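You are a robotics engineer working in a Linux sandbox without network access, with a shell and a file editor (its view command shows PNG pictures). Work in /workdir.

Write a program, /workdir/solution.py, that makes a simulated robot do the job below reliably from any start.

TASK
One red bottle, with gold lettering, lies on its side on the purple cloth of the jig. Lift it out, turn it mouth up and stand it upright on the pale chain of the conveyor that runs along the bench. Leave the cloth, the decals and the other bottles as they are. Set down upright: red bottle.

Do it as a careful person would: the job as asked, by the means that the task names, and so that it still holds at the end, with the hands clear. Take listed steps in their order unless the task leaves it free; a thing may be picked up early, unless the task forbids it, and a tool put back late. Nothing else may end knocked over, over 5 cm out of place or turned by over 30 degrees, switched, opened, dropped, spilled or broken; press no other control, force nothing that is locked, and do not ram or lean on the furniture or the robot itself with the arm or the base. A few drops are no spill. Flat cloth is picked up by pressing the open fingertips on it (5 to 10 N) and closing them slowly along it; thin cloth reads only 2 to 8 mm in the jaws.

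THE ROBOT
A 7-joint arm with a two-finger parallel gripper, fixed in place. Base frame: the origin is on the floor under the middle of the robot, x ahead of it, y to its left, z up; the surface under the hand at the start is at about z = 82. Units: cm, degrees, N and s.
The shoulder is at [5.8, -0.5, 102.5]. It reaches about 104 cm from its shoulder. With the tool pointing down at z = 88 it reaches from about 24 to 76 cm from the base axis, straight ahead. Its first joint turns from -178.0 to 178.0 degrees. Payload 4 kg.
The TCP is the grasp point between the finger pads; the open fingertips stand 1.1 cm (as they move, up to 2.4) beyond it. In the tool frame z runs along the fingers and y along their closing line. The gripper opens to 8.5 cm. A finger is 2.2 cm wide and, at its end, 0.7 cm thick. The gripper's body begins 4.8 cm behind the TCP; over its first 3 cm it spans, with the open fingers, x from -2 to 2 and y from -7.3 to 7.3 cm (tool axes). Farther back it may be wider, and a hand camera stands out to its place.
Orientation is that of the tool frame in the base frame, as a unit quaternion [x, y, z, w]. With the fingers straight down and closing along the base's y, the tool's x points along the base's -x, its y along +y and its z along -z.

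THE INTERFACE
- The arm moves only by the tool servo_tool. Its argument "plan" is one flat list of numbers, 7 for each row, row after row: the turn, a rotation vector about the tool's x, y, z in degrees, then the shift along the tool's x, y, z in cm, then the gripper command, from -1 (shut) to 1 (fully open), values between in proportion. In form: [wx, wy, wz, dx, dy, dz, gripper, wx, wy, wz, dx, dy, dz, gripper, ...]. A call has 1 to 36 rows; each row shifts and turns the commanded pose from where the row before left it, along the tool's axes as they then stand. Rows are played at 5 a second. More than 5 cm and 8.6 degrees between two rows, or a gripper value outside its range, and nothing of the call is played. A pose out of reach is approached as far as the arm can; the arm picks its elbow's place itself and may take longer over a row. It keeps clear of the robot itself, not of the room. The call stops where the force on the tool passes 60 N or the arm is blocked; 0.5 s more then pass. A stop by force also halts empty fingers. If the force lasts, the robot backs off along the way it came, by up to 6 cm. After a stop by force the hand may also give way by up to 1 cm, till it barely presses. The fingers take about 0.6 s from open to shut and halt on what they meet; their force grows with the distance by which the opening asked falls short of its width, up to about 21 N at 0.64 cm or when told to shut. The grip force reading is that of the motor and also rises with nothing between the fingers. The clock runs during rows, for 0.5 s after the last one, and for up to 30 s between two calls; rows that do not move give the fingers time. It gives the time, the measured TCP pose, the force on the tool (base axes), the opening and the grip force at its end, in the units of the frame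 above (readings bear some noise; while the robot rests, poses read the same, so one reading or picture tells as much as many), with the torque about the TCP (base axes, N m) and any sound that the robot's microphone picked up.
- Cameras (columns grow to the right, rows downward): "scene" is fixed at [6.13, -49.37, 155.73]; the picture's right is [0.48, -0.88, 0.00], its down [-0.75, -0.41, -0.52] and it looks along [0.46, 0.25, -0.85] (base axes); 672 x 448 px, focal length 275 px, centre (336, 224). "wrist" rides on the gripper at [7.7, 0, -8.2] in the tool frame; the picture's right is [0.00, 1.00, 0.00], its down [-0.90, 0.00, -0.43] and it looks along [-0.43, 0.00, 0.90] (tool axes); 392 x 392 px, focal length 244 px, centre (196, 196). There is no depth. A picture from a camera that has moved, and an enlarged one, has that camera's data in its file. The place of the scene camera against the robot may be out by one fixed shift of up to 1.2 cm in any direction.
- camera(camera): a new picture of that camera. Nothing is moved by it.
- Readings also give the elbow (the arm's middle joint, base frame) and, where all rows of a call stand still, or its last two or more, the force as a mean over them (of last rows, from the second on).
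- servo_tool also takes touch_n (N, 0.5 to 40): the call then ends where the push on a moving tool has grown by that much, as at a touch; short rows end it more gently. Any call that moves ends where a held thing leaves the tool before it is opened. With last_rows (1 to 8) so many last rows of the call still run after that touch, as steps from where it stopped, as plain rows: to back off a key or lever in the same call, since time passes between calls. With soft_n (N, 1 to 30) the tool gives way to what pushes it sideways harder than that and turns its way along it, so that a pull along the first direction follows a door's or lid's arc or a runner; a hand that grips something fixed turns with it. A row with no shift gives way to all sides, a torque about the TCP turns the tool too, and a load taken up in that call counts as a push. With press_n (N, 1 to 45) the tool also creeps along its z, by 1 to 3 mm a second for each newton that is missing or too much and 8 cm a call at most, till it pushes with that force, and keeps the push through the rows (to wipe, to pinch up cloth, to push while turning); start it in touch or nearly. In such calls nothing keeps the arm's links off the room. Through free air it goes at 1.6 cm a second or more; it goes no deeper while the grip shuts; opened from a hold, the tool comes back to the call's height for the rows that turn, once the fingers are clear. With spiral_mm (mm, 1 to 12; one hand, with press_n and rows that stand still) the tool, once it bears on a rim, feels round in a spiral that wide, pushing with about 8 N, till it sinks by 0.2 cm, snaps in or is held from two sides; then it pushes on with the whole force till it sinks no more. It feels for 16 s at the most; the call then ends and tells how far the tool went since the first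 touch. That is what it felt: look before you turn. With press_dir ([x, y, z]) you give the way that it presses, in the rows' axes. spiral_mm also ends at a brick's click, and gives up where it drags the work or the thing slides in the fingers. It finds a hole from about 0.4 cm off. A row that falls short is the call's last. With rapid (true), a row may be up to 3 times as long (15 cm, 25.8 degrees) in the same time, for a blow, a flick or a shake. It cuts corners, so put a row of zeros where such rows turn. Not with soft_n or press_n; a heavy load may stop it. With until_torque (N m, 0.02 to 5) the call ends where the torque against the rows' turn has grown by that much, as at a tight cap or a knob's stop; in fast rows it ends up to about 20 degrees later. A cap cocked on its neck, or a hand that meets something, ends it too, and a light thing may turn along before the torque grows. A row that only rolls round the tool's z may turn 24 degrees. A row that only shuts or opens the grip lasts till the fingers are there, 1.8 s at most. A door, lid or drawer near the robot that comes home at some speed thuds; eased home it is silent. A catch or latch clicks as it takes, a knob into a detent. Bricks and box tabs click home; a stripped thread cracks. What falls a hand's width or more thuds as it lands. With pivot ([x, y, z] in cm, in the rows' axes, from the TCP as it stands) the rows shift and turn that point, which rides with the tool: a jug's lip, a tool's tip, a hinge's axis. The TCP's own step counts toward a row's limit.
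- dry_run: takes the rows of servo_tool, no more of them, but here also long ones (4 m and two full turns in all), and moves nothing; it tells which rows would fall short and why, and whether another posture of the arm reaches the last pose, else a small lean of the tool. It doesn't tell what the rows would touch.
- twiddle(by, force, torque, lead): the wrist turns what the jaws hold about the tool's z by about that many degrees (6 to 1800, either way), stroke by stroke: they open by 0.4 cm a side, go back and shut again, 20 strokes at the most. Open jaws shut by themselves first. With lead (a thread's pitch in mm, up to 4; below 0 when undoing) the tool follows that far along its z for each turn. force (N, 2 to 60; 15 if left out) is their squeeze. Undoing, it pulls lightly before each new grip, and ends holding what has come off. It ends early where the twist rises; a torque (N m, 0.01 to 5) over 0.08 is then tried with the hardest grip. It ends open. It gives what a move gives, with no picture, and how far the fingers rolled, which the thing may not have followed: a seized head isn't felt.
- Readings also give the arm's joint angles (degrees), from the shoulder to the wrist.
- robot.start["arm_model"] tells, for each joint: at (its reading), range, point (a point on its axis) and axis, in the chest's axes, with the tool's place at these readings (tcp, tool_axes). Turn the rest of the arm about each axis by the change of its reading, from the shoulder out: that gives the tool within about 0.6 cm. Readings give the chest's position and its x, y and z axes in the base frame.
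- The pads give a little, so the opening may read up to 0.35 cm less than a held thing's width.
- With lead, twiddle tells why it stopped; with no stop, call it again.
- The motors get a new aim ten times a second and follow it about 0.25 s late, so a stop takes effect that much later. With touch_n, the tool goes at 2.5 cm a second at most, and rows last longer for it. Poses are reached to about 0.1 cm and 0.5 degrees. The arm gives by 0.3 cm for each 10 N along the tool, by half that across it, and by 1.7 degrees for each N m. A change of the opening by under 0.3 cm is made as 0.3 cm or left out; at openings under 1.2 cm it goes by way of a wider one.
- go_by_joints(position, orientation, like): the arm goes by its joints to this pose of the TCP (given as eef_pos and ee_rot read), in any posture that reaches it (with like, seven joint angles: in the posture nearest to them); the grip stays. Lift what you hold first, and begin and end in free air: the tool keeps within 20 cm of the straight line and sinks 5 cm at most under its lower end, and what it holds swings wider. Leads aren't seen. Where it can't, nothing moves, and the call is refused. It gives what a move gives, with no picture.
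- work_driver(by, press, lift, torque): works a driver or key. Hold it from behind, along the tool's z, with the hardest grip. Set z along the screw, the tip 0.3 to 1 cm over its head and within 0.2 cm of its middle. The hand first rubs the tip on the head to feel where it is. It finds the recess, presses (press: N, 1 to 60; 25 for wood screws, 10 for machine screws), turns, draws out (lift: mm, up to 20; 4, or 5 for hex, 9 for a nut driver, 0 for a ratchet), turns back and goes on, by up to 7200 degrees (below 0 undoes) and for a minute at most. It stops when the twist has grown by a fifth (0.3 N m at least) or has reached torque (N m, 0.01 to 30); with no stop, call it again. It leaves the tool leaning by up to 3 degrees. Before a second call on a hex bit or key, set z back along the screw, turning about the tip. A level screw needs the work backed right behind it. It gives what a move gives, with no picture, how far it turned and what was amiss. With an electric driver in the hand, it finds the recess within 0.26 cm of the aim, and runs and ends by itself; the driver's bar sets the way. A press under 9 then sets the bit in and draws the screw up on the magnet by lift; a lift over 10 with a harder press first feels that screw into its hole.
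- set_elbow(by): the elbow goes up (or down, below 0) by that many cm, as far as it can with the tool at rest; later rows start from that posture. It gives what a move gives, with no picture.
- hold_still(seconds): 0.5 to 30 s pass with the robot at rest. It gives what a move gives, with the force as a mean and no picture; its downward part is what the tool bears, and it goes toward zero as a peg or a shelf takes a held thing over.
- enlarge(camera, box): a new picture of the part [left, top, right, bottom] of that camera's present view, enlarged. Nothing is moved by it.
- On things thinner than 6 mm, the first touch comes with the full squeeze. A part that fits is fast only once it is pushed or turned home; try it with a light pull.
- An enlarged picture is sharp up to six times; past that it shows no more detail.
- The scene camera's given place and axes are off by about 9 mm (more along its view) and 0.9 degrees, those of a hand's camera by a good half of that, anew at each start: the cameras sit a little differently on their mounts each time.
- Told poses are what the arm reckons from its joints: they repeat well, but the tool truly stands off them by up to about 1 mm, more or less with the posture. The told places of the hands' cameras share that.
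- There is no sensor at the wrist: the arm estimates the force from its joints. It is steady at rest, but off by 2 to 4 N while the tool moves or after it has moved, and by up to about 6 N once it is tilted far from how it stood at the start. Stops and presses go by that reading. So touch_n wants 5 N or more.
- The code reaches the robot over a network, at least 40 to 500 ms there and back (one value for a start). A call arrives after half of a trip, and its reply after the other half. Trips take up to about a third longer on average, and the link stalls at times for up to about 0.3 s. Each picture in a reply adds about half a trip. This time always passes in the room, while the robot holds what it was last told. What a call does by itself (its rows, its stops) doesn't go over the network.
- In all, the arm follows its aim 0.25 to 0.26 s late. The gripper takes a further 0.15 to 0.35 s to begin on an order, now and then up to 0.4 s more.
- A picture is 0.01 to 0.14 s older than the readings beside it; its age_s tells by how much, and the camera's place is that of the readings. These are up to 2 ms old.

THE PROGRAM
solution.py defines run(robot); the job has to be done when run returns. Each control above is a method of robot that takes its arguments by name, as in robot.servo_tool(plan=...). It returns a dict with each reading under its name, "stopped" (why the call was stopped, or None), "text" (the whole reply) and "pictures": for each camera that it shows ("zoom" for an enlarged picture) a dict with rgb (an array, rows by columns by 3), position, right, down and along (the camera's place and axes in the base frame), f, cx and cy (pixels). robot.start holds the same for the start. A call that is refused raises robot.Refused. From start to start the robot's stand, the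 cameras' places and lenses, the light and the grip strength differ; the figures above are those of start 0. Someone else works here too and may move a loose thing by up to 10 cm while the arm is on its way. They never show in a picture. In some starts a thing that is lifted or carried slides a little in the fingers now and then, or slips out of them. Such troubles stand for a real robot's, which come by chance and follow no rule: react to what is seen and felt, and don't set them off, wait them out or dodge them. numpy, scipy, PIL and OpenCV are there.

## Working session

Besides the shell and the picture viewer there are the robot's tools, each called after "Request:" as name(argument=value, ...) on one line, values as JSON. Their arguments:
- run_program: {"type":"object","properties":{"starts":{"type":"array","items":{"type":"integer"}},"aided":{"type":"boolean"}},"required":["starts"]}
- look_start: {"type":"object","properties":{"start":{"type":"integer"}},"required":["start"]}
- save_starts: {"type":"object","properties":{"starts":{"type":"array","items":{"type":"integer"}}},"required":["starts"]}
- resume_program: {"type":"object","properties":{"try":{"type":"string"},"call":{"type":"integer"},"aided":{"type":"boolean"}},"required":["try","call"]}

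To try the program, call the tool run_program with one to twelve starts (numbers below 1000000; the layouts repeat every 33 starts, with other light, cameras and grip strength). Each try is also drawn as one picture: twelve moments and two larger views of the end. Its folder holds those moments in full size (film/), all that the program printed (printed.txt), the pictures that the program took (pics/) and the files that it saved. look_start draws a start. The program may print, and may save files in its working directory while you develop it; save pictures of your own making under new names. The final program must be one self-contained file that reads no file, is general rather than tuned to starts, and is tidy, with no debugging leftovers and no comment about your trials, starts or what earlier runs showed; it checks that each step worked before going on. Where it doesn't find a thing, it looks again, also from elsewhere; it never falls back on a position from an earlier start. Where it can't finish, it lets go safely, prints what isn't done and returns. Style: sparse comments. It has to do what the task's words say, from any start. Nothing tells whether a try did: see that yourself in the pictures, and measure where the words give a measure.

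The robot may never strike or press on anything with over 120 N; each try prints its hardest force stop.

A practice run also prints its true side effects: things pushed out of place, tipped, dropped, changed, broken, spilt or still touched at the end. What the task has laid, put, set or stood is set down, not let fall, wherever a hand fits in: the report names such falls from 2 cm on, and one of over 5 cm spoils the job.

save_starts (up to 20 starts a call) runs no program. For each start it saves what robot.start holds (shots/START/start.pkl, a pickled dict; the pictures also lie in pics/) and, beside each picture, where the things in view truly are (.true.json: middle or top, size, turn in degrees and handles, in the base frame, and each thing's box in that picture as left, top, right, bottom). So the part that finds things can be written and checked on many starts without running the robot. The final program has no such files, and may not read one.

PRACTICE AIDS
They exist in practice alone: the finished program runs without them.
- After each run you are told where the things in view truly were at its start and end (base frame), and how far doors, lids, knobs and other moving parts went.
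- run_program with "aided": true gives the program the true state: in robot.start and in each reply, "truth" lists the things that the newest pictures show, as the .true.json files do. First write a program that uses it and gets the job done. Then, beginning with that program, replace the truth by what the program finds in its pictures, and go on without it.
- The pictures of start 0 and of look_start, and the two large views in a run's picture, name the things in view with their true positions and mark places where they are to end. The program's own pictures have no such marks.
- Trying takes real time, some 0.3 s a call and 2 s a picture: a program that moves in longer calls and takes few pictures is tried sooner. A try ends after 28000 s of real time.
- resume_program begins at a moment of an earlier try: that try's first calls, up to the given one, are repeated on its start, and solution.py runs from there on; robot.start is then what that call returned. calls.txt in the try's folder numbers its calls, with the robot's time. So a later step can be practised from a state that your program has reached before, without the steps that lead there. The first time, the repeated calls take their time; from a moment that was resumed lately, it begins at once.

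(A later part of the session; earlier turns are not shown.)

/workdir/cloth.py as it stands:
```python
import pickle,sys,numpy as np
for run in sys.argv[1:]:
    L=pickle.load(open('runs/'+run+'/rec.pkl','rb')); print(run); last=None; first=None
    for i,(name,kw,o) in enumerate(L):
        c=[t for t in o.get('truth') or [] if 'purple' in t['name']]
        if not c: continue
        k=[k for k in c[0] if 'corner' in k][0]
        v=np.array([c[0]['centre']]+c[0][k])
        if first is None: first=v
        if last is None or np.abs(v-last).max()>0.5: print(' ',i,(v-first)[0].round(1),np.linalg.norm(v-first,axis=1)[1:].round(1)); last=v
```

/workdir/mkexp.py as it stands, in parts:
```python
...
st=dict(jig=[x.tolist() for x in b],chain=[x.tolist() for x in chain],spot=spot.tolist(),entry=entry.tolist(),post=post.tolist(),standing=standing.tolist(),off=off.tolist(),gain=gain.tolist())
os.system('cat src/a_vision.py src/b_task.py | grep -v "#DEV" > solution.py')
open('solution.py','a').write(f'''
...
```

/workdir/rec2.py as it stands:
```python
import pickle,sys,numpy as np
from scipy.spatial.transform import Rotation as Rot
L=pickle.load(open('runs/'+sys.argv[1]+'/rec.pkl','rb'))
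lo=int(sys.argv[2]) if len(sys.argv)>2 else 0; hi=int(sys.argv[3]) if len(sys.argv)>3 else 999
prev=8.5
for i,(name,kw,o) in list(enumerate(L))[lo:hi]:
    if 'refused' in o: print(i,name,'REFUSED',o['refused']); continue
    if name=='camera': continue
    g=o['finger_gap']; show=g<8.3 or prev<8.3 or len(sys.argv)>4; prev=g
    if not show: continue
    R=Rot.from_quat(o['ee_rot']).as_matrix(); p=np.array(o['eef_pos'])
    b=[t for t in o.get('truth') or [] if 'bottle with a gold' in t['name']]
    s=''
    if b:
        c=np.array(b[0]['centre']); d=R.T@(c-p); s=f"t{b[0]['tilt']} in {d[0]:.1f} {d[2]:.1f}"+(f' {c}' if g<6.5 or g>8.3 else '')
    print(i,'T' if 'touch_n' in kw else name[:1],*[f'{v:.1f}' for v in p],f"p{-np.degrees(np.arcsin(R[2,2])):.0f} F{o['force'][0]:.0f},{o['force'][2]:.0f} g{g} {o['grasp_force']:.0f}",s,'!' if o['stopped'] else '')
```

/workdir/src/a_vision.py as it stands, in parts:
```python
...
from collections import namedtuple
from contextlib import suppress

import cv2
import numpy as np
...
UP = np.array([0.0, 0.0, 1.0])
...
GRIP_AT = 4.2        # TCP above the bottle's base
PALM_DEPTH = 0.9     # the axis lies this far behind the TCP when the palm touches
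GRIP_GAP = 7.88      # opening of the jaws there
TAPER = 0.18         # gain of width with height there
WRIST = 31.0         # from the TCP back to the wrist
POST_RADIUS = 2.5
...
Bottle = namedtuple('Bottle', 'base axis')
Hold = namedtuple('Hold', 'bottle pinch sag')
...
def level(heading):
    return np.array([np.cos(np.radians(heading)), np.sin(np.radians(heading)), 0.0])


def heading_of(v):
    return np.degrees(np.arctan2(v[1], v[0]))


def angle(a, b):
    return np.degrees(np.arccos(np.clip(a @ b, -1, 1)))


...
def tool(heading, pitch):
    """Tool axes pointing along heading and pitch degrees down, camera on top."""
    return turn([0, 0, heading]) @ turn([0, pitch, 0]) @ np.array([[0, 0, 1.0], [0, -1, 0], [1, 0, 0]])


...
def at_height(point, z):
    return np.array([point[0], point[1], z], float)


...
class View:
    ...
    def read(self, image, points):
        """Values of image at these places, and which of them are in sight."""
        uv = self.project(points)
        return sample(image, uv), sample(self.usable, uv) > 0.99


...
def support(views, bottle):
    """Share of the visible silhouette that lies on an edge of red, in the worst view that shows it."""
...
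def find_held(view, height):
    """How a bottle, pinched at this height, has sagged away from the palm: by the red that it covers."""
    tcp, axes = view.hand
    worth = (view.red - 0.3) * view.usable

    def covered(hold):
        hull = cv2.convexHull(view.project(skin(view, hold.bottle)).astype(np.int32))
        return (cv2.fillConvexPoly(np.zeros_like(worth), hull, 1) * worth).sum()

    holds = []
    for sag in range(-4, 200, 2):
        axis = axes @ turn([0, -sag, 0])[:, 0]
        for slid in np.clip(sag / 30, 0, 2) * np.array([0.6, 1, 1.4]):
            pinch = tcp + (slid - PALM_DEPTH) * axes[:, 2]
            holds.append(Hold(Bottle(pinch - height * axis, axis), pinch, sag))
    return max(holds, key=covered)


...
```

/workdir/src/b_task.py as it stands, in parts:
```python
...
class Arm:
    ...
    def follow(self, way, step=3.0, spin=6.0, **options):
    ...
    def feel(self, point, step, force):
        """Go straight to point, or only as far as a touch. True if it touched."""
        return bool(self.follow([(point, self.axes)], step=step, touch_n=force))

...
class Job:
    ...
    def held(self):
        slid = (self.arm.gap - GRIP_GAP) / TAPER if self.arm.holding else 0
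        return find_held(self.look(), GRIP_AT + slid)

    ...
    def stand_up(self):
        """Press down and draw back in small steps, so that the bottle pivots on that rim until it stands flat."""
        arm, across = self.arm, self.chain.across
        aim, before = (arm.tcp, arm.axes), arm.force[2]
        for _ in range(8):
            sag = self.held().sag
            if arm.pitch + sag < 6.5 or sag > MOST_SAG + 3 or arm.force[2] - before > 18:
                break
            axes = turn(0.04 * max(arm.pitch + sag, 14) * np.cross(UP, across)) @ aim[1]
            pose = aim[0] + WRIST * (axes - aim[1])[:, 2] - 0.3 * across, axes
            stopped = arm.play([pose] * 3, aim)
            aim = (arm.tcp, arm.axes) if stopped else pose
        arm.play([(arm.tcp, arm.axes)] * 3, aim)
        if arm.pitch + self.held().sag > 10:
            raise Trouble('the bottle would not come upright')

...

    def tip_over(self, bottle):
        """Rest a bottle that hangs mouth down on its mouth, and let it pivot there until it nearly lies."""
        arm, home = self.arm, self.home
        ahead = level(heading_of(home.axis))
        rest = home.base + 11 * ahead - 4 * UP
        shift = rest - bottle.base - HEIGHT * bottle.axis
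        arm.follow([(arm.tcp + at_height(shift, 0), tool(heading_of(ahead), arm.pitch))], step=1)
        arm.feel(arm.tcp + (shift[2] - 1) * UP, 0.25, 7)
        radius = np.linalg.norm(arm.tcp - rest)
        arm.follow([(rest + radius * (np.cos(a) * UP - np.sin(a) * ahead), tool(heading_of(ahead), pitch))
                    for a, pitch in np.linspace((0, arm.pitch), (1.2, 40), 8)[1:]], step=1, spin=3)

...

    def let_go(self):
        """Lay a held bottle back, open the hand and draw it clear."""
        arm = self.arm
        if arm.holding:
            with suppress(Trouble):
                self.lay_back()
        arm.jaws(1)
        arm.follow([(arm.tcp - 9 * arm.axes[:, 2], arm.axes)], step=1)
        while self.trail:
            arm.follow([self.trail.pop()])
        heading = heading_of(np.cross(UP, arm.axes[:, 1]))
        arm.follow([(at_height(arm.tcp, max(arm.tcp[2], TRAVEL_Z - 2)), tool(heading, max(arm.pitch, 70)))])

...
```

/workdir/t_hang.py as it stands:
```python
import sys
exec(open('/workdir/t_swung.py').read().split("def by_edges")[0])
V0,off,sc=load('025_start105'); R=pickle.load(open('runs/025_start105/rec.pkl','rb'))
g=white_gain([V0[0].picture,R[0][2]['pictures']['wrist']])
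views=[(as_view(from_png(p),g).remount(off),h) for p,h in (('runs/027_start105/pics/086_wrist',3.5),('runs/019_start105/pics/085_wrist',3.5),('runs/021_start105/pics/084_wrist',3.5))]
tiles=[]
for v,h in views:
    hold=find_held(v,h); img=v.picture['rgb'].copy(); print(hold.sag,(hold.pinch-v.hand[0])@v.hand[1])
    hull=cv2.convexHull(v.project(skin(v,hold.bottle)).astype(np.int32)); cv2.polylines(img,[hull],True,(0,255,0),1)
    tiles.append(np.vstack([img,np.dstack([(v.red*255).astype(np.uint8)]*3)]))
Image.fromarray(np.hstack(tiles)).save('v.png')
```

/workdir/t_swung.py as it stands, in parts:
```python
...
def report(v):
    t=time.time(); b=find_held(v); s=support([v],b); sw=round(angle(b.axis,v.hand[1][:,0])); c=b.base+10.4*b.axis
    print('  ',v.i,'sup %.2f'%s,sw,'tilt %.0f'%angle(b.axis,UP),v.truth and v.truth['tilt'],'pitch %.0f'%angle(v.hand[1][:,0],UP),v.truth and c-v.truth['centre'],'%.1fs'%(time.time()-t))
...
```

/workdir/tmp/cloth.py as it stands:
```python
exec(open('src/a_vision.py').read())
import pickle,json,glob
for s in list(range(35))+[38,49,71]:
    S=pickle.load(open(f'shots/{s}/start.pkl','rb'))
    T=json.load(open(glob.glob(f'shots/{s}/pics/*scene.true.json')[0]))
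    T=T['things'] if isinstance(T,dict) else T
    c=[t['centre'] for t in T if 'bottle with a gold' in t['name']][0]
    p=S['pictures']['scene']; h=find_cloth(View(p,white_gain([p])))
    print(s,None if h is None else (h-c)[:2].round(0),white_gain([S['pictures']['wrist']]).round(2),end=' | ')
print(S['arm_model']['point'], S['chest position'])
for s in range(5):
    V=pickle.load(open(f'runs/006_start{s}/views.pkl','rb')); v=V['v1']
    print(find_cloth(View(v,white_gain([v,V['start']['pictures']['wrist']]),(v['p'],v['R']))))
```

View /workdir/v.png

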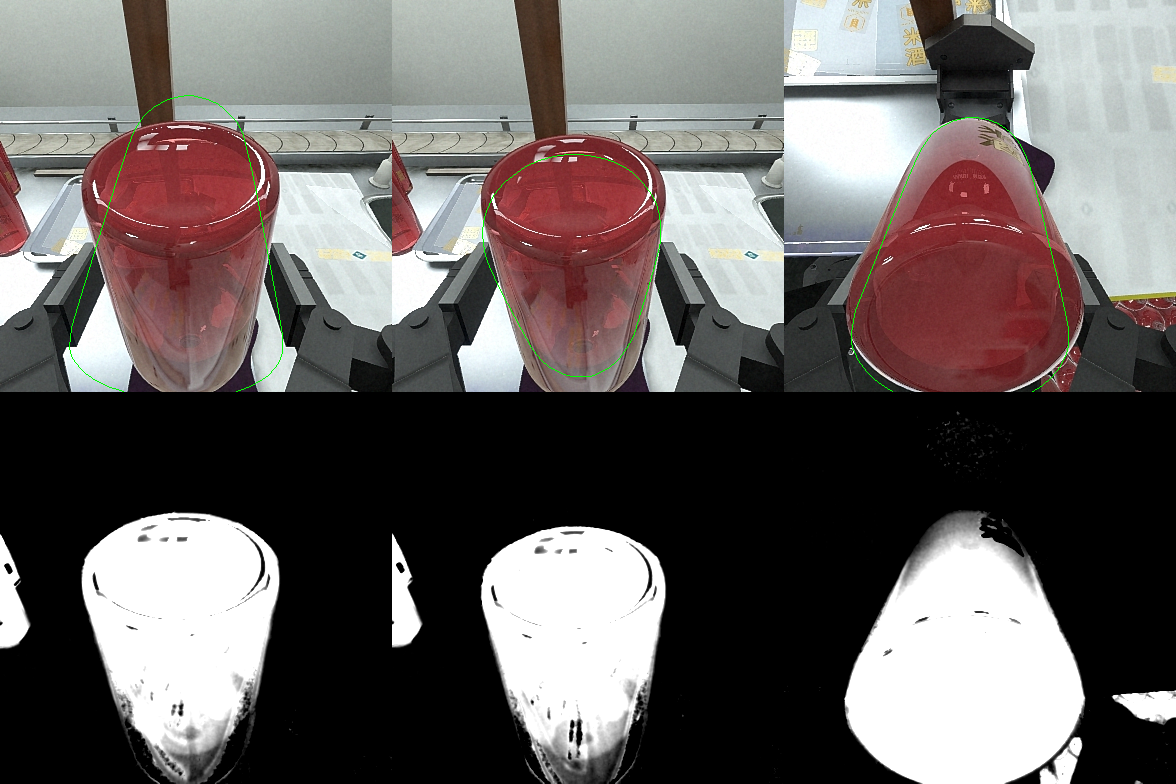

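```bash
cd /workdir && python - <<'EOF'
s=open('src/a_vision.py').read()
old=s[s.index("        for slid in np.clip(sag / 30"):s.index("    return max(holds, key=covered)")]
new='''        for out, along in np.clip(sag / 60, 0, 1) * np.array(list(product((1.2, 2, 2.8), (0, 1, 2)))):
            pinch = tcp + (out - PALM_DEPTH) * axes[:, 2]
            holds.append(Hold(Bottle(pinch - (height + along) * axis, axis), pinch, sag))
'''
s=s.replace(old,new).replace("from contextlib import suppress\n","from contextlib import suppress\nfrom itertools import product\n")
open('src/a_vision.py','w').write(s)
t=open('t_swung.py').read()
t=t.replace("b=find_held(v); s=support([v],b); sw=round(angle(b.axis,v.hand[1][:,0]))","h=find_held(v,GRIP_AT+(getattr(v,'gap',7.8)-GRIP_GAP)/TAPER); b=h.bottle; s=0; sw=h.sag")
open('t_swung.py','w').write(t)
EOF
python t_hang.py; python t_swung.py 015_start6 015_start10 015_start13 025_start105 025_start18 025_start19 011_start1 | awk '{ if ($1 ~ /start/) print; else {$2="";$3=""; print} }' | awk 'NR<4 || NR%2==0'
```

```text
150 [-0.  -0.   1.9]
156 [0.  0.  1.9]
90 [ 0.  -0.   0.3]
085   154 tilt 169 None pitch 15 None 0.3s
084   90 tilt 145 149 pitch 55 [-1.67 -0.05 1.27] 0.3s
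083   24 tilt 112 108 pitch 88 [-0.46 0.09 -0.01] 0.3s
015_start6
39   16 tilt 21 23 pitch 5 [-0.1 0.03 0.14] 0.3s
44   22 tilt 28 30 pitch 6 [-0.12 0.01 -0.35] 0.3s
48   22 tilt 28 30 pitch 6 [-0.11 -0.03 -0.36] 0.3s
52   22 tilt 30 31 pitch 8 [-0.34 -0.01 -0.63] 0.3s
56   22 tilt 29 32 pitch 7 [-0.34 0.09 -0.6 ] 0.3s
148   2 tilt 7 11 pitch 5 [-0.16 -0.03 0.22] 0.3s
153   2 tilt 7 10 pitch 5 [-0.2 -0.05 0.21] 0.3s
157   -2 tilt 4 5 pitch 6 [-0.08 0.06 0.4 ] 0.3s
161   -4 tilt 2 2 pitch 6 [-0.02 0.04 0.26] 0.3s
015_start10
106   14 tilt 19 19 pitch 5 [-0.04 -0.14 -0.13] 0.3s
111   12 tilt 18 20 pitch 6 [-0.11 -0.21 0.19] 0.3s
115   -2 tilt 5 0 pitch 7 [-0.1 -0.22 0.32] 0.3s
015_start13
72   24 tilt 29 31 pitch 5 [-0.08 -0.03 -0.77] 0.3s
77   24 tilt 30 31 pitch 6 [-0.19 -0.05 -0.78] 0.3s
81   24 tilt 30 32 pitch 6 [-0.14 -0.01 -0.8 ] 0.3s
85   24 tilt 31 33 pitch 7 [-0.22 -0.07 -0.84] 0.3s
89   24 tilt 31 33 pitch 7 [-0.22 -0.09 -0.75] 0.3s
137   10 tilt 15 16 pitch 5 [ 0.07 -0.03 0.03] 0.3s
142   4 tilt 9 8 pitch 5 [0.08 0.03 0.23] 0.3s
146   -2 tilt 4 0 pitch 6 [0.03 0.02 0.3 ] 0.3s
141   6 tilt 93 93 pitch 87 [-0.24 -0.03 -0.08] 0.3s
145   6 tilt 6 5 pitch 12 [ 0.12 -0.01 -0.15] 0.3s
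149   6 tilt 6 5 pitch 12 [ 0.11 -0.04 -0.29] 0.3s
155   4 tilt 10 12 pitch 6 [-0.05 0.02 -0.2 ] 0.3s
159   -4 tilt 2 3 pitch 6 [-0.19 -0.01 -0.05] 0.3s
025_start18
33   6 tilt 6 6 pitch 12 [ 0.13 -0.02 -0.36] 0.3s
37   6 tilt 6 6 pitch 12 [ 0.16 -0.02 -0.4 ] 0.3s
42   4 tilt 4 6 pitch 0 [ 0.05 -0.04 -0.37] 0.3s
47   2 tilt 6 5 pitch 4 [-0.01 -0. -0.34] 0.3s
31   4 tilt 94 96 pitch 90 [-0.23 -0.11 0.04] 0.3s
35   6 tilt 6 6 pitch 12 [ 0.19 -0.08 -0.19] 0.3s
39   6 tilt 6 6 pitch 12 [ 0.19 0.02 -0.39] 0.3s
45   -2 tilt 2 1 pitch 4 [ 0.03 0. -0.17] 0.3s
011_start1
55   14 tilt 19 20 pitch 5 [ 0.01 0.03 -0.08] 0.3s
59   14 tilt 18 19 pitch 4 [-0.04 0.03 -0.05] 0.3s
63   14 tilt 19 20 pitch 5 [-0.01 -0.06 -0.06] 0.3s
```

```bash
cd /workdir && sed -i 's/    for sag in range(-4, 200, 2):/    for sag in np.r_[-5:30, 30:200:4]:/' src/a_vision.py && sed -i 's/arm.pitch + sag < 6.5 or/arm.pitch + sag < 6 or/' src/b_task.py && python t_swung.py 015_start6 015_start7 015_start8 015_start11 015_start12 015_start14 025_start105 025_start18 025_start19 | awk '{ if ($1 ~ /start/) printf "\n%s: ", $1; else if ($7<14 && $9<9) printf "%s/%s ", $6,$7 }'; echo; python mkexp.py 025_start105 'print(job.held().sag); job.let_go(); b=job.find_again(job.jig); print(b)'
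```

```text
015_start6: 8/11 8/11 8/10 4/4 4/5 4/5 2/2 2/1 
015_start7: 10/12 10/12 4/3 4/2 
015_start8: 10/11 10/11 4/4 5/4 
015_start11: 11/13 10/12 2/0 1/0 
015_start12: 11/12 11/11 3/1 3/1 
015_start14: 10/11 12/12 5/2 5/2 
025_start105: 5/7 11/12 7/7 3/3 2/2 
025_start18: 5/6 5/5 6/5 
025_start19: 5/6 3/1 3/1 
```

Request:
resume_program(try="019_start105", call=65, aided=true)

```text
start 105: the program ran to its end; ended at 176 s after 22 calls; force stops 0; side effects: purple cloth was pushed out of place; picture: runs/028_start105/film.png
truly, at the start (base frame, cm): red bottle with a gold name middle [30.7, -50.7, 88.5], turned -91.0 degrees; conveyor chain middle [78.5, -16.5, 84.4], turned -90.0 degrees; red bottle with a crooked band middle [45.8, -16.9, 92.4], turned -150.0 degrees; square gold decal middle [43.5, -29.3, 82.7], its own corners [[42.7, -27.2, 82.9], [41.4, -30.1, 82.6], [44.4, -31.4, 82.5], [45.7, -28.5, 82.8]], 100% lying open; square gold decal middle [44.1, -27.4, 82.9], its own corners [[43.1, -25.4, 83.3], [42.1, -28.4, 82.7], [45.2, -29.3, 82.6], [46.1, -26.3, 83.1]], 100% lying open; square gold decal middle [47.3, -29.0, 82.7], its own corners [[45.6, -27.5, 82.9], [45.8, -30.7, 82.6], [49.0, -30.5, 82.6], [48.8, -27.3, 82.9]], 100% lying open; clear film sheet middle [51.4, -27.7, 83.0], its own corners [[42.2, -21.0, 84.2], [42.2, -34.7, 82.5], [60.0, -33.6, 82.5], [61.2, -21.4, 84.1]], 100% lying open; clear film sheet middle [52.2, -30.8, 82.8], its own corners [[43.6, -24.0, 83.6], [42.1, -38.3, 82.5], [61.2, -37.8, 82.5], [61.8, -23.3, 83.7]], 100% lying open; gold name decal middle [53.4, -35.9, 82.5], its own corners [[57.8, -38.6, 82.5], [58.5, -35.1, 82.5], [48.9, -33.1, 82.5], [48.2, -36.6, 82.5]],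 100% lying open; steel decal tray middle [52.6, -37.9, 82.9], turned -90.0 degrees; gold name decal middle [48.0, -42.9, 82.5], its own corners [[42.9, -41.8, 82.4], [43.4, -45.3, 82.5], [53.1, -44.0, 82.5], [52.6, -40.4, 82.5]], 100% lying open; square gold decal middle [54.0, -29.8, 82.6], its own corners [[52.8, -27.9, 82.8], [52.1, -31.0, 82.6], [55.2, -31.7, 82.5], [55.9, -28.6, 82.7]], 100% lying open; tray liner middle [51.9, -40.6, 82.4], its own corners [[43.0, -31.0, 82.4], [43.0, -49.6, 82.4], [60.5, -50.6, 82.4], [60.9, -31.0, 82.4]], 100% lying open; tray liner middle [51.9, -40.8, 82.4], its own corners [[42.0, -31.0, 82.4], [42.0, -50.0, 82.4], [61.5, -51.0, 82.4], [61.9, -31.0, 82.4]], 100% lying open; tray liner middle [52.5, -40.4, 82.5], its own corners [[43.9, -31.0, 82.5], [43.8, -49.2, 82.5], [61.0, -50.3, 82.4], [61.4, -31.1, 82.4]], 100% lying open; banded red bottle middle [25.3, -19.9, 92.4], turned 88.0 degrees
truly, at the end (base frame, cm): red bottle with a gold name middle [30.0, -50.7, 88.6], turned -91.0 degrees; conveyor chain middle [78.5, -16.5, 84.4], turned -90.0 degrees; banded red bottle middle [25.3, -19.9, 92.4], turned 88.0 degrees; banded red bottle middle [32.5, -13.3, 92.4], turned 82.0 degrees; laser plug middle [50.6, -47.1, 128.5], turned 90.0 degrees; red bottle with a crooked band middle [45.8, -16.9, 92.4], turned -150.0 degrees; square gold decal middle [44.1, -27.4, 82.9], its own corners [[43.1, -25.4, 83.3], [42.1, -28.4, 82.7], [45.2, -29.3, 82.6], [46.1, -26.3, 83.1]], 100% lying open; square gold decal middle [43.5, -29.3, 82.7], its own corners [[42.7, -27.2, 82.9], [41.4, -30.1, 82.6], [44.4, -31.4, 82.5], [45.7, -28.5, 82.8]], 100% lying open; laser cord middle [52.4, -44.9, 139.8]; square gold decal middle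 [47.3, -29.0, 82.7], its own corners [[45.6, -27.5, 82.9], [45.8, -30.7, 82.6], [49.0, -30.5, 82.6], [48.8, -27.3, 82.9]], 100% lying open; banded red bottle middle [50.0, -5.5, 92.4], turned -80.0 degrees; clear film sheet middle [51.4, -27.7, 83.0], its own corners [[42.2, -21.0, 84.2], [42.2, -34.7, 82.5], [60.0, -33.6, 82.5], [61.2, -21.4, 84.1]], 100% lying open; clear film sheet middle [52.2, -30.8, 82.8], its own corners [[43.6, -24.0, 83.6], [42.1, -38.3, 82.5], [61.2, -37.8, 82.5], [61.8, -23.3, 83.7]], 100% lying open; purple cloth middle [32.4, -51.2, 84.2], its own corners [[25.9, -42.3, 82.3], [23.7, -58.3, 83.0], [37.9, -60.2, 83.3], [36.9, -43.7, 83.0]], 70% lying open; square gold decal middle [54.0, -29.8, 82.6], its own corners [[52.8, -27.9, 82.8], [52.1, -31.0, 82.6], [55.2, -31.7, 82.5], [55.9, -28.6, 82.7]], 100% lying open; gold name decal middle [48.0, -42.9, 82.5], its own corners [[42.9, -41.8, 82.4], [43.4, -45.3, 82.5], [53.1, -44.0, 82.5], [52.6, -40.4, 82.5]], 100% lying open
150
Bottle(base=array([ 19.80763268, -50.93511549,  88.15017479]), axis=array([ 0.98116312, -0.05256808, -0.1858912 ]))
```

```bash
cd /workdir && python rec2.py 028_start105 0 24 all
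```

```text
0 s 21.6 -50.5 109.2 p15 F1,-7 g7.76 41 t175 in -4.6 3.7 
3 s 25.4 -50.7 109.2 p15 F-3,-8 g7.72 41 t177 in -4.8 3.5 
4 T 25.2 -50.6 100.4 p15 F1,-2 g7.72 41 t177 in -4.8 3.6 
5 T 25.4 -50.6 100.3 p15 F0,-1 g7.72 40 t178 in -4.8 3.5 !
6 s 14.9 -50.5 90.2 p40 F-0,-2 g7.76 40 t97 in 4.4 5.9 
8 s 21.3 -50.5 90.4 p37 F-0,-6 g7.76 40 t101 in 3.8 6.3 
10 s 22.9 -50.6 90.3 p29 F-1,-5 g7.72 40 t103 in 2.9 6.7 
12 s 22.9 -50.6 90.5 p21 F-0,-4 g7.72 40 t105 in 1.9 7.0 
13 T 22.7 -50.6 87.9 p21 F-3,-2 g7.72 40 t90 in 3.2 6.6 
14 s 22.8 -50.5 87.8 p21 F-2,1 g8.5 0 t90 in 3.3 6.4 [ 30.  -50.7  88.6] 
15 s 14.4 -50.5 91.0 p21 F2,-0 g8.5 0 t90 in 3.3 15.4 [ 30.  -50.7  88.6] 
16 s 14.4 -50.5 108.2 p70 F-0,-1 g8.5 0 t90 in 8.0 23.8 [ 30.  -50.7  88.6] 
17 s 11.7 -34.6 114.4 p70 F-0,0 g8.5 0 t90 in 8.5 30.5 [ 30.  -50.7  88.6] 
18 g 11.8 -34.6 114.3 p90 F-0,-0 g8.5 0 t90 in 18.9 25.8 [ 30.  -50.7  88.6] 
19 s 11.7 -34.6 114.3 p90 F-1,-1 g8.5 0 t90 in 18.9 25.7 [ 30.  -50.7  88.6] 
20 g 32.7 -27.1 116.3 p55 F0,-1 g8.5 0 t90 in -0.2 33.7 [ 30.  -50.7  88.6] 
21 s 32.6 -27.1 116.3 p55 F0,-1 g8.5 0 t90 in -0.2 33.7 [ 30.  -50.7  88.6] 
```

```bash
cd /workdir && python - <<'EOF'
b=open('src/b_task.py').read()
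old=b[b.index("    def tip_over(self"):b.index("    def let_go(self):")]
new='''    def tip_down(self, hold, rest):
        """Lower a bottle that hangs mouth down so that it pivots on the jig and does not drag the cloth."""
        arm, heading = self.arm, heading_of(self.home.axis)
        tilts = np.radians(np.linspace(arm.pitch + hold.sag, 90, 8))
        back = HANG * (np.sin(tilts) - np.sin(tilts[0]))
        if hold.pinch[2] > rest[2] + HANG:
            shift = rest + (back[-1] - 2) * level(heading) - hold.pinch
            arm.follow([(arm.tcp + at_height(shift, 0), tool(heading, arm.pitch))], step=1)
            arm.feel(at_height(arm.tcp, rest[2] + 3), 0.25, 7)
        heights = rest[2] + 2 + (arm.tcp[2] - rest[2] - 2) * np.cos(tilts) / np.cos(tilts[0])
        arm.follow([(at_height(arm.tcp - b * level(heading), z), tool(heading, pitch)) for b, z, pitch
                    in zip(back, heights, np.linspace(arm.pitch, max(arm.pitch, 30), 8))], step=1, spin=3)

    def lay_back(self):
        """Lay the bottle down again, however far it has swung in the fingers."""
        arm, home = self.arm, self.home
        rest = home.base + GRIP_AT * home.axis
        while self.trail:
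            arm.follow([self.trail.pop()], spin=4)
        for back, up in ((2.5, 8), (1.2, 4), (0.5, 2)):
            hold = self.held()
            if arm.pitch + hold.sag > 102:
                self.tip_down(hold, rest)
                break
            axes = tool(heading_of(home.axis), np.clip(87 - hold.sag, 15, 90))
            point = rest - back * home.axis + np.clip(hold.pinch[2] - rest[2], 2, up) * UP
            arm.follow([(point + axes @ arm.axes.T @ (arm.tcp - hold.pinch), axes)], step=1.5, spin=4)
        down = arm.tcp - (self.held().pinch[2] - rest[2]) * UP
        for _ in range(4):
            if arm.tcp[2] > down[2] + 0.7:
                arm.feel(down - 0.7 * UP, 0.25, 8)

'''
open('src/b_task.py','w').write(b.replace(old,new))
a=open('src/a_vision.py').read()
a=a.replace("WRIST = 31.0 ","HANG = 14.0          # from the grip to where a hanging bottle comes to rest\nWRIST = 31.0 ",1)
open('src/a_vision.py','w').write(a)
EOF
python mkexp.py 025_start105 'print(job.held().sag); job.let_go(); job.do()'
```

```text
(no output)
```

Request:
resume_program(try="019_start105", call=65, aided=true)

```text
start 105: the program ran to its end; ended at 248 s after 64 calls; force stops 0; side effects: none; picture: runs/029_start105/film.png
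truly, at the start (base frame, cm): red bottle with a gold name middle [30.7, -50.7, 88.5], turned -91.0 degrees; conveyor chain middle [78.5, -16.5, 84.4], turned -90.0 degrees; red bottle with a crooked band middle [45.8, -16.9, 92.4], turned -150.0 degrees; square gold decal middle [43.5, -29.3, 82.7], its own corners [[42.7, -27.2, 82.9], [41.4, -30.1, 82.6], [44.4, -31.4, 82.5], [45.7, -28.5, 82.8]], 100% lying open; square gold decal middle [44.1, -27.4, 82.9], its own corners [[43.1, -25.4, 83.3], [42.1, -28.4, 82.7], [45.2, -29.3, 82.6], [46.1, -26.3, 83.1]], 100% lying open; square gold decal middle [47.3, -29.0, 82.7], its own corners [[45.6, -27.5, 82.9], [45.8, -30.7, 82.6], [49.0, -30.5, 82.6], [48.8, -27.3, 82.9]], 100% lying open; clear film sheet middle [51.4, -27.7, 83.0], its own corners [[42.2, -21.0, 84.2], [42.2, -34.7, 82.5], [60.0, -33.6, 82.5], [61.2, -21.4, 84.1]], 100% lying open; clear film sheet middle [52.2, -30.8, 82.8], its own corners [[43.6, -24.0, 83.6], [42.1, -38.3, 82.5], [61.2, -37.8, 82.5], [61.8, -23.3, 83.7]], 100% lying open; gold name decal middle [53.4, -35.9, 82.5], its own corners [[57.8, -38.6, 82.5], [58.5, -35.1, 82.5], [48.9, -33.1, 82.5], [48.2, -36.6, 82.5]], 100% lying open; steel decal tray middle [52.6, -37.9, 82.9], turned -90.0 degrees; gold name decal middle [48.0, -42.9, 82.5], its own corners [[42.9, -41.8, 82.4], [43.4, -45.3, 82.5], [53.1, -44.0, 82.5], [52.6, -40.4, 82.5]], 100% lying open; square gold decal middle [54.0, -29.8, 82.6], its own corners [[52.8, -27.9, 82.8], [52.1, -31.0, 82.6], [55.2, -31.7, 82.5], [55.9, -28.6, 82.7]], 100% lying open; tray liner middle [51.9, -40.6, 82.4], its own corners [[43.0, -31.0, 82.4], [43.0, -49.6, 82.4], [60.5, -50.6, 82.4], [60.9, -31.0, 82.4]], 100% lying open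; tray liner middle [51.9, -40.8, 82.4], its own corners [[42.0, -31.0, 82.4], [42.0, -50.0, 82.4], [61.5, -51.0, 82.4], [61.9, -31.0, 82.4]], 100% lying open; tray liner middle [52.5, -40.4, 82.5], its own corners [[43.9, -31.0, 82.5], [43.8, -49.2, 82.5], [61.0, -50.3, 82.4], [61.4, -31.1, 82.4]], 100% lying open; banded red bottle middle [25.3, -19.9, 92.4], turned 88.0 degrees
truly, at the end (base frame, cm): red bottle with a gold name middle [77.9, -33.7, 95.8], turned -63.0 degrees; conveyor chain middle [78.5, -16.5, 84.4], turned -90.0 degrees; laser plug middle [50.6, -47.1, 128.5], turned 90.0 degrees; clear film sheet middle [52.2, -30.8, 82.8], its own corners [[43.6, -24.0, 83.6], [42.1, -38.3, 82.5], [61.2, -37.8, 82.5], [61.8, -23.3, 83.7]], 100% lying open; steel decal tray middle [52.6, -37.9, 82.9], turned -90.0 degrees; clear film sheet middle [51.4, -27.7, 83.0], its own corners [[42.2, -21.0, 84.2], [42.2, -34.7, 82.5], [60.0, -33.6, 82.5], [61.2, -21.4, 84.1]], 100% lying open; red bottle with a crooked band middle [45.8, -16.9, 92.4], turned -150.0 degrees; tray liner middle [52.5, -40.4, 82.5], its own corners [[43.9, -31.0, 82.5], [43.8, -49.2, 82.5], [61.0, -50.3, 82.4], [61.4, -31.1, 82.4]], 100% lying open; tray liner middle [51.9, -40.8, 82.4], its own corners [[42.0, -31.0, 82.4], [42.0, -50.0, 82.4], [61.5, -51.0, 82.4], [61.9, -31.0, 82.4]], 100% lying open; banded red bottle middle [60.5, -7.0, 92.4], turned -110.0 degrees; laser cord middle [52.4, -44.9, 139.8]; banded red bottle middle [50.0, -5.5, 92.4], turned -80.0 degrees; banded red bottle middle [32.5, -13.3, 92.4], turned 82.0 degrees; banded red bottle middle [25.3, -19.9, 92.4], turned 88.0 degrees
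150
```

```bash
cd /workdir && python rec2.py 029_start105; python cloth.py 029_start105
```

```text
0 s 21.6 -50.5 109.2 p15 F1,-7 g7.76 41 t175 in -4.6 3.7 
3 s 31.0 -50.7 109.1 p15 F-0,-7 g7.72 41 t177 in -4.8 3.5 
4 T 30.8 -50.6 100.3 p15 F-0,-6 g7.72 41 t177 in -4.8 3.5 
5 T 30.9 -50.7 99.4 p15 F-1,-3 g7.72 40 t177 in -4.8 3.5 !
6 s 20.4 -50.5 90.3 p30 F-1,-1 g7.68 39 t101 in 3.3 6.7 
8 T 20.4 -50.6 88.2 p30 F-0,1 g7.72 38 t89 in 4.4 6.3 !
9 s 20.4 -50.6 88.1 p31 F1,0 g8.5 0 t89 in 4.4 6.2 [ 28.  -50.7  88.8] 
29 s 21.6 -50.6 87.7 p87 F-0,2 g7.76 44 t89 in 6.5 -0.7 
30 s 20.8 -50.6 92.6 p87 F1,-6 g7.76 44 t93 in 6.5 -0.4 
32 s 22.0 -50.6 96.0 p-13 F0,-8 g7.76 44 t7 in 6.6 -0.3 
34 s 21.9 -50.6 109.3 p-12 F-0,-9 g7.76 45 t6 in 6.5 -0.4 
36 s 26.3 -33.8 116.3 p-12 F-1,-9 g7.76 44 t6 in 6.5 -0.3 
38 s 78.6 -33.9 116.4 p-12 F-0,-8 g7.72 43 t8 in 6.7 -0.6 
40 s 78.6 -33.8 116.5 p-12 F0,-7 g7.72 43 t8 in 6.7 -0.6 
41 s 80.4 -34.0 93.9 p0 F1,-7 g7.72 43 t4 in 6.7 -0.6 
43 s 80.4 -33.8 90.7 p7 F-1,-5 g7.68 40 t10 in 7.0 -0.6 
44 T 80.2 -33.9 89.2 p7 F-1,-7 g7.68 40 t11 in 7.1 -0.6 !
46 s 80.0 -33.8 89.1 p7 F0,-5 g7.68 40 t11 in 7.0 -0.6 
48 s 79.6 -33.8 89.1 p8 F1,-2 g7.68 40 t11 in 7.1 -0.7 
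50 s 79.3 -33.8 89.1 p8 F2,5 g7.68 40 t10 in 7.1 -0.7 
52 s 79.0 -33.8 89.1 p8 F2,8 g7.68 40 t10 in 7.1 -0.7 
54 s 78.7 -33.8 89.1 p8 F1,10 g7.68 40 t11 in 7.1 -0.8 
56 s 78.5 -33.8 89.1 p9 F2,12 g7.68 40 t11 in 7.1 -0.8 
58 s 78.5 -33.7 89.5 p8 F2,-7 g7.68 40 t10 in 7.0 -0.7 
60 s 78.5 -33.7 89.2 p8 F0,1 g8.5 0 t0 in 6.4 -1.5 [ 77.9 -33.7  95.8] 
029_start105
  0 [0. 0. 0.] [0. 0. 0. 0.]
  6 [ 2.9  0.1 -0.1] [3.1 3.4 2.3 2.4]
  8 [ 3.4  0.  -0.2] [3.5 3.3 3.1 3.5]
```

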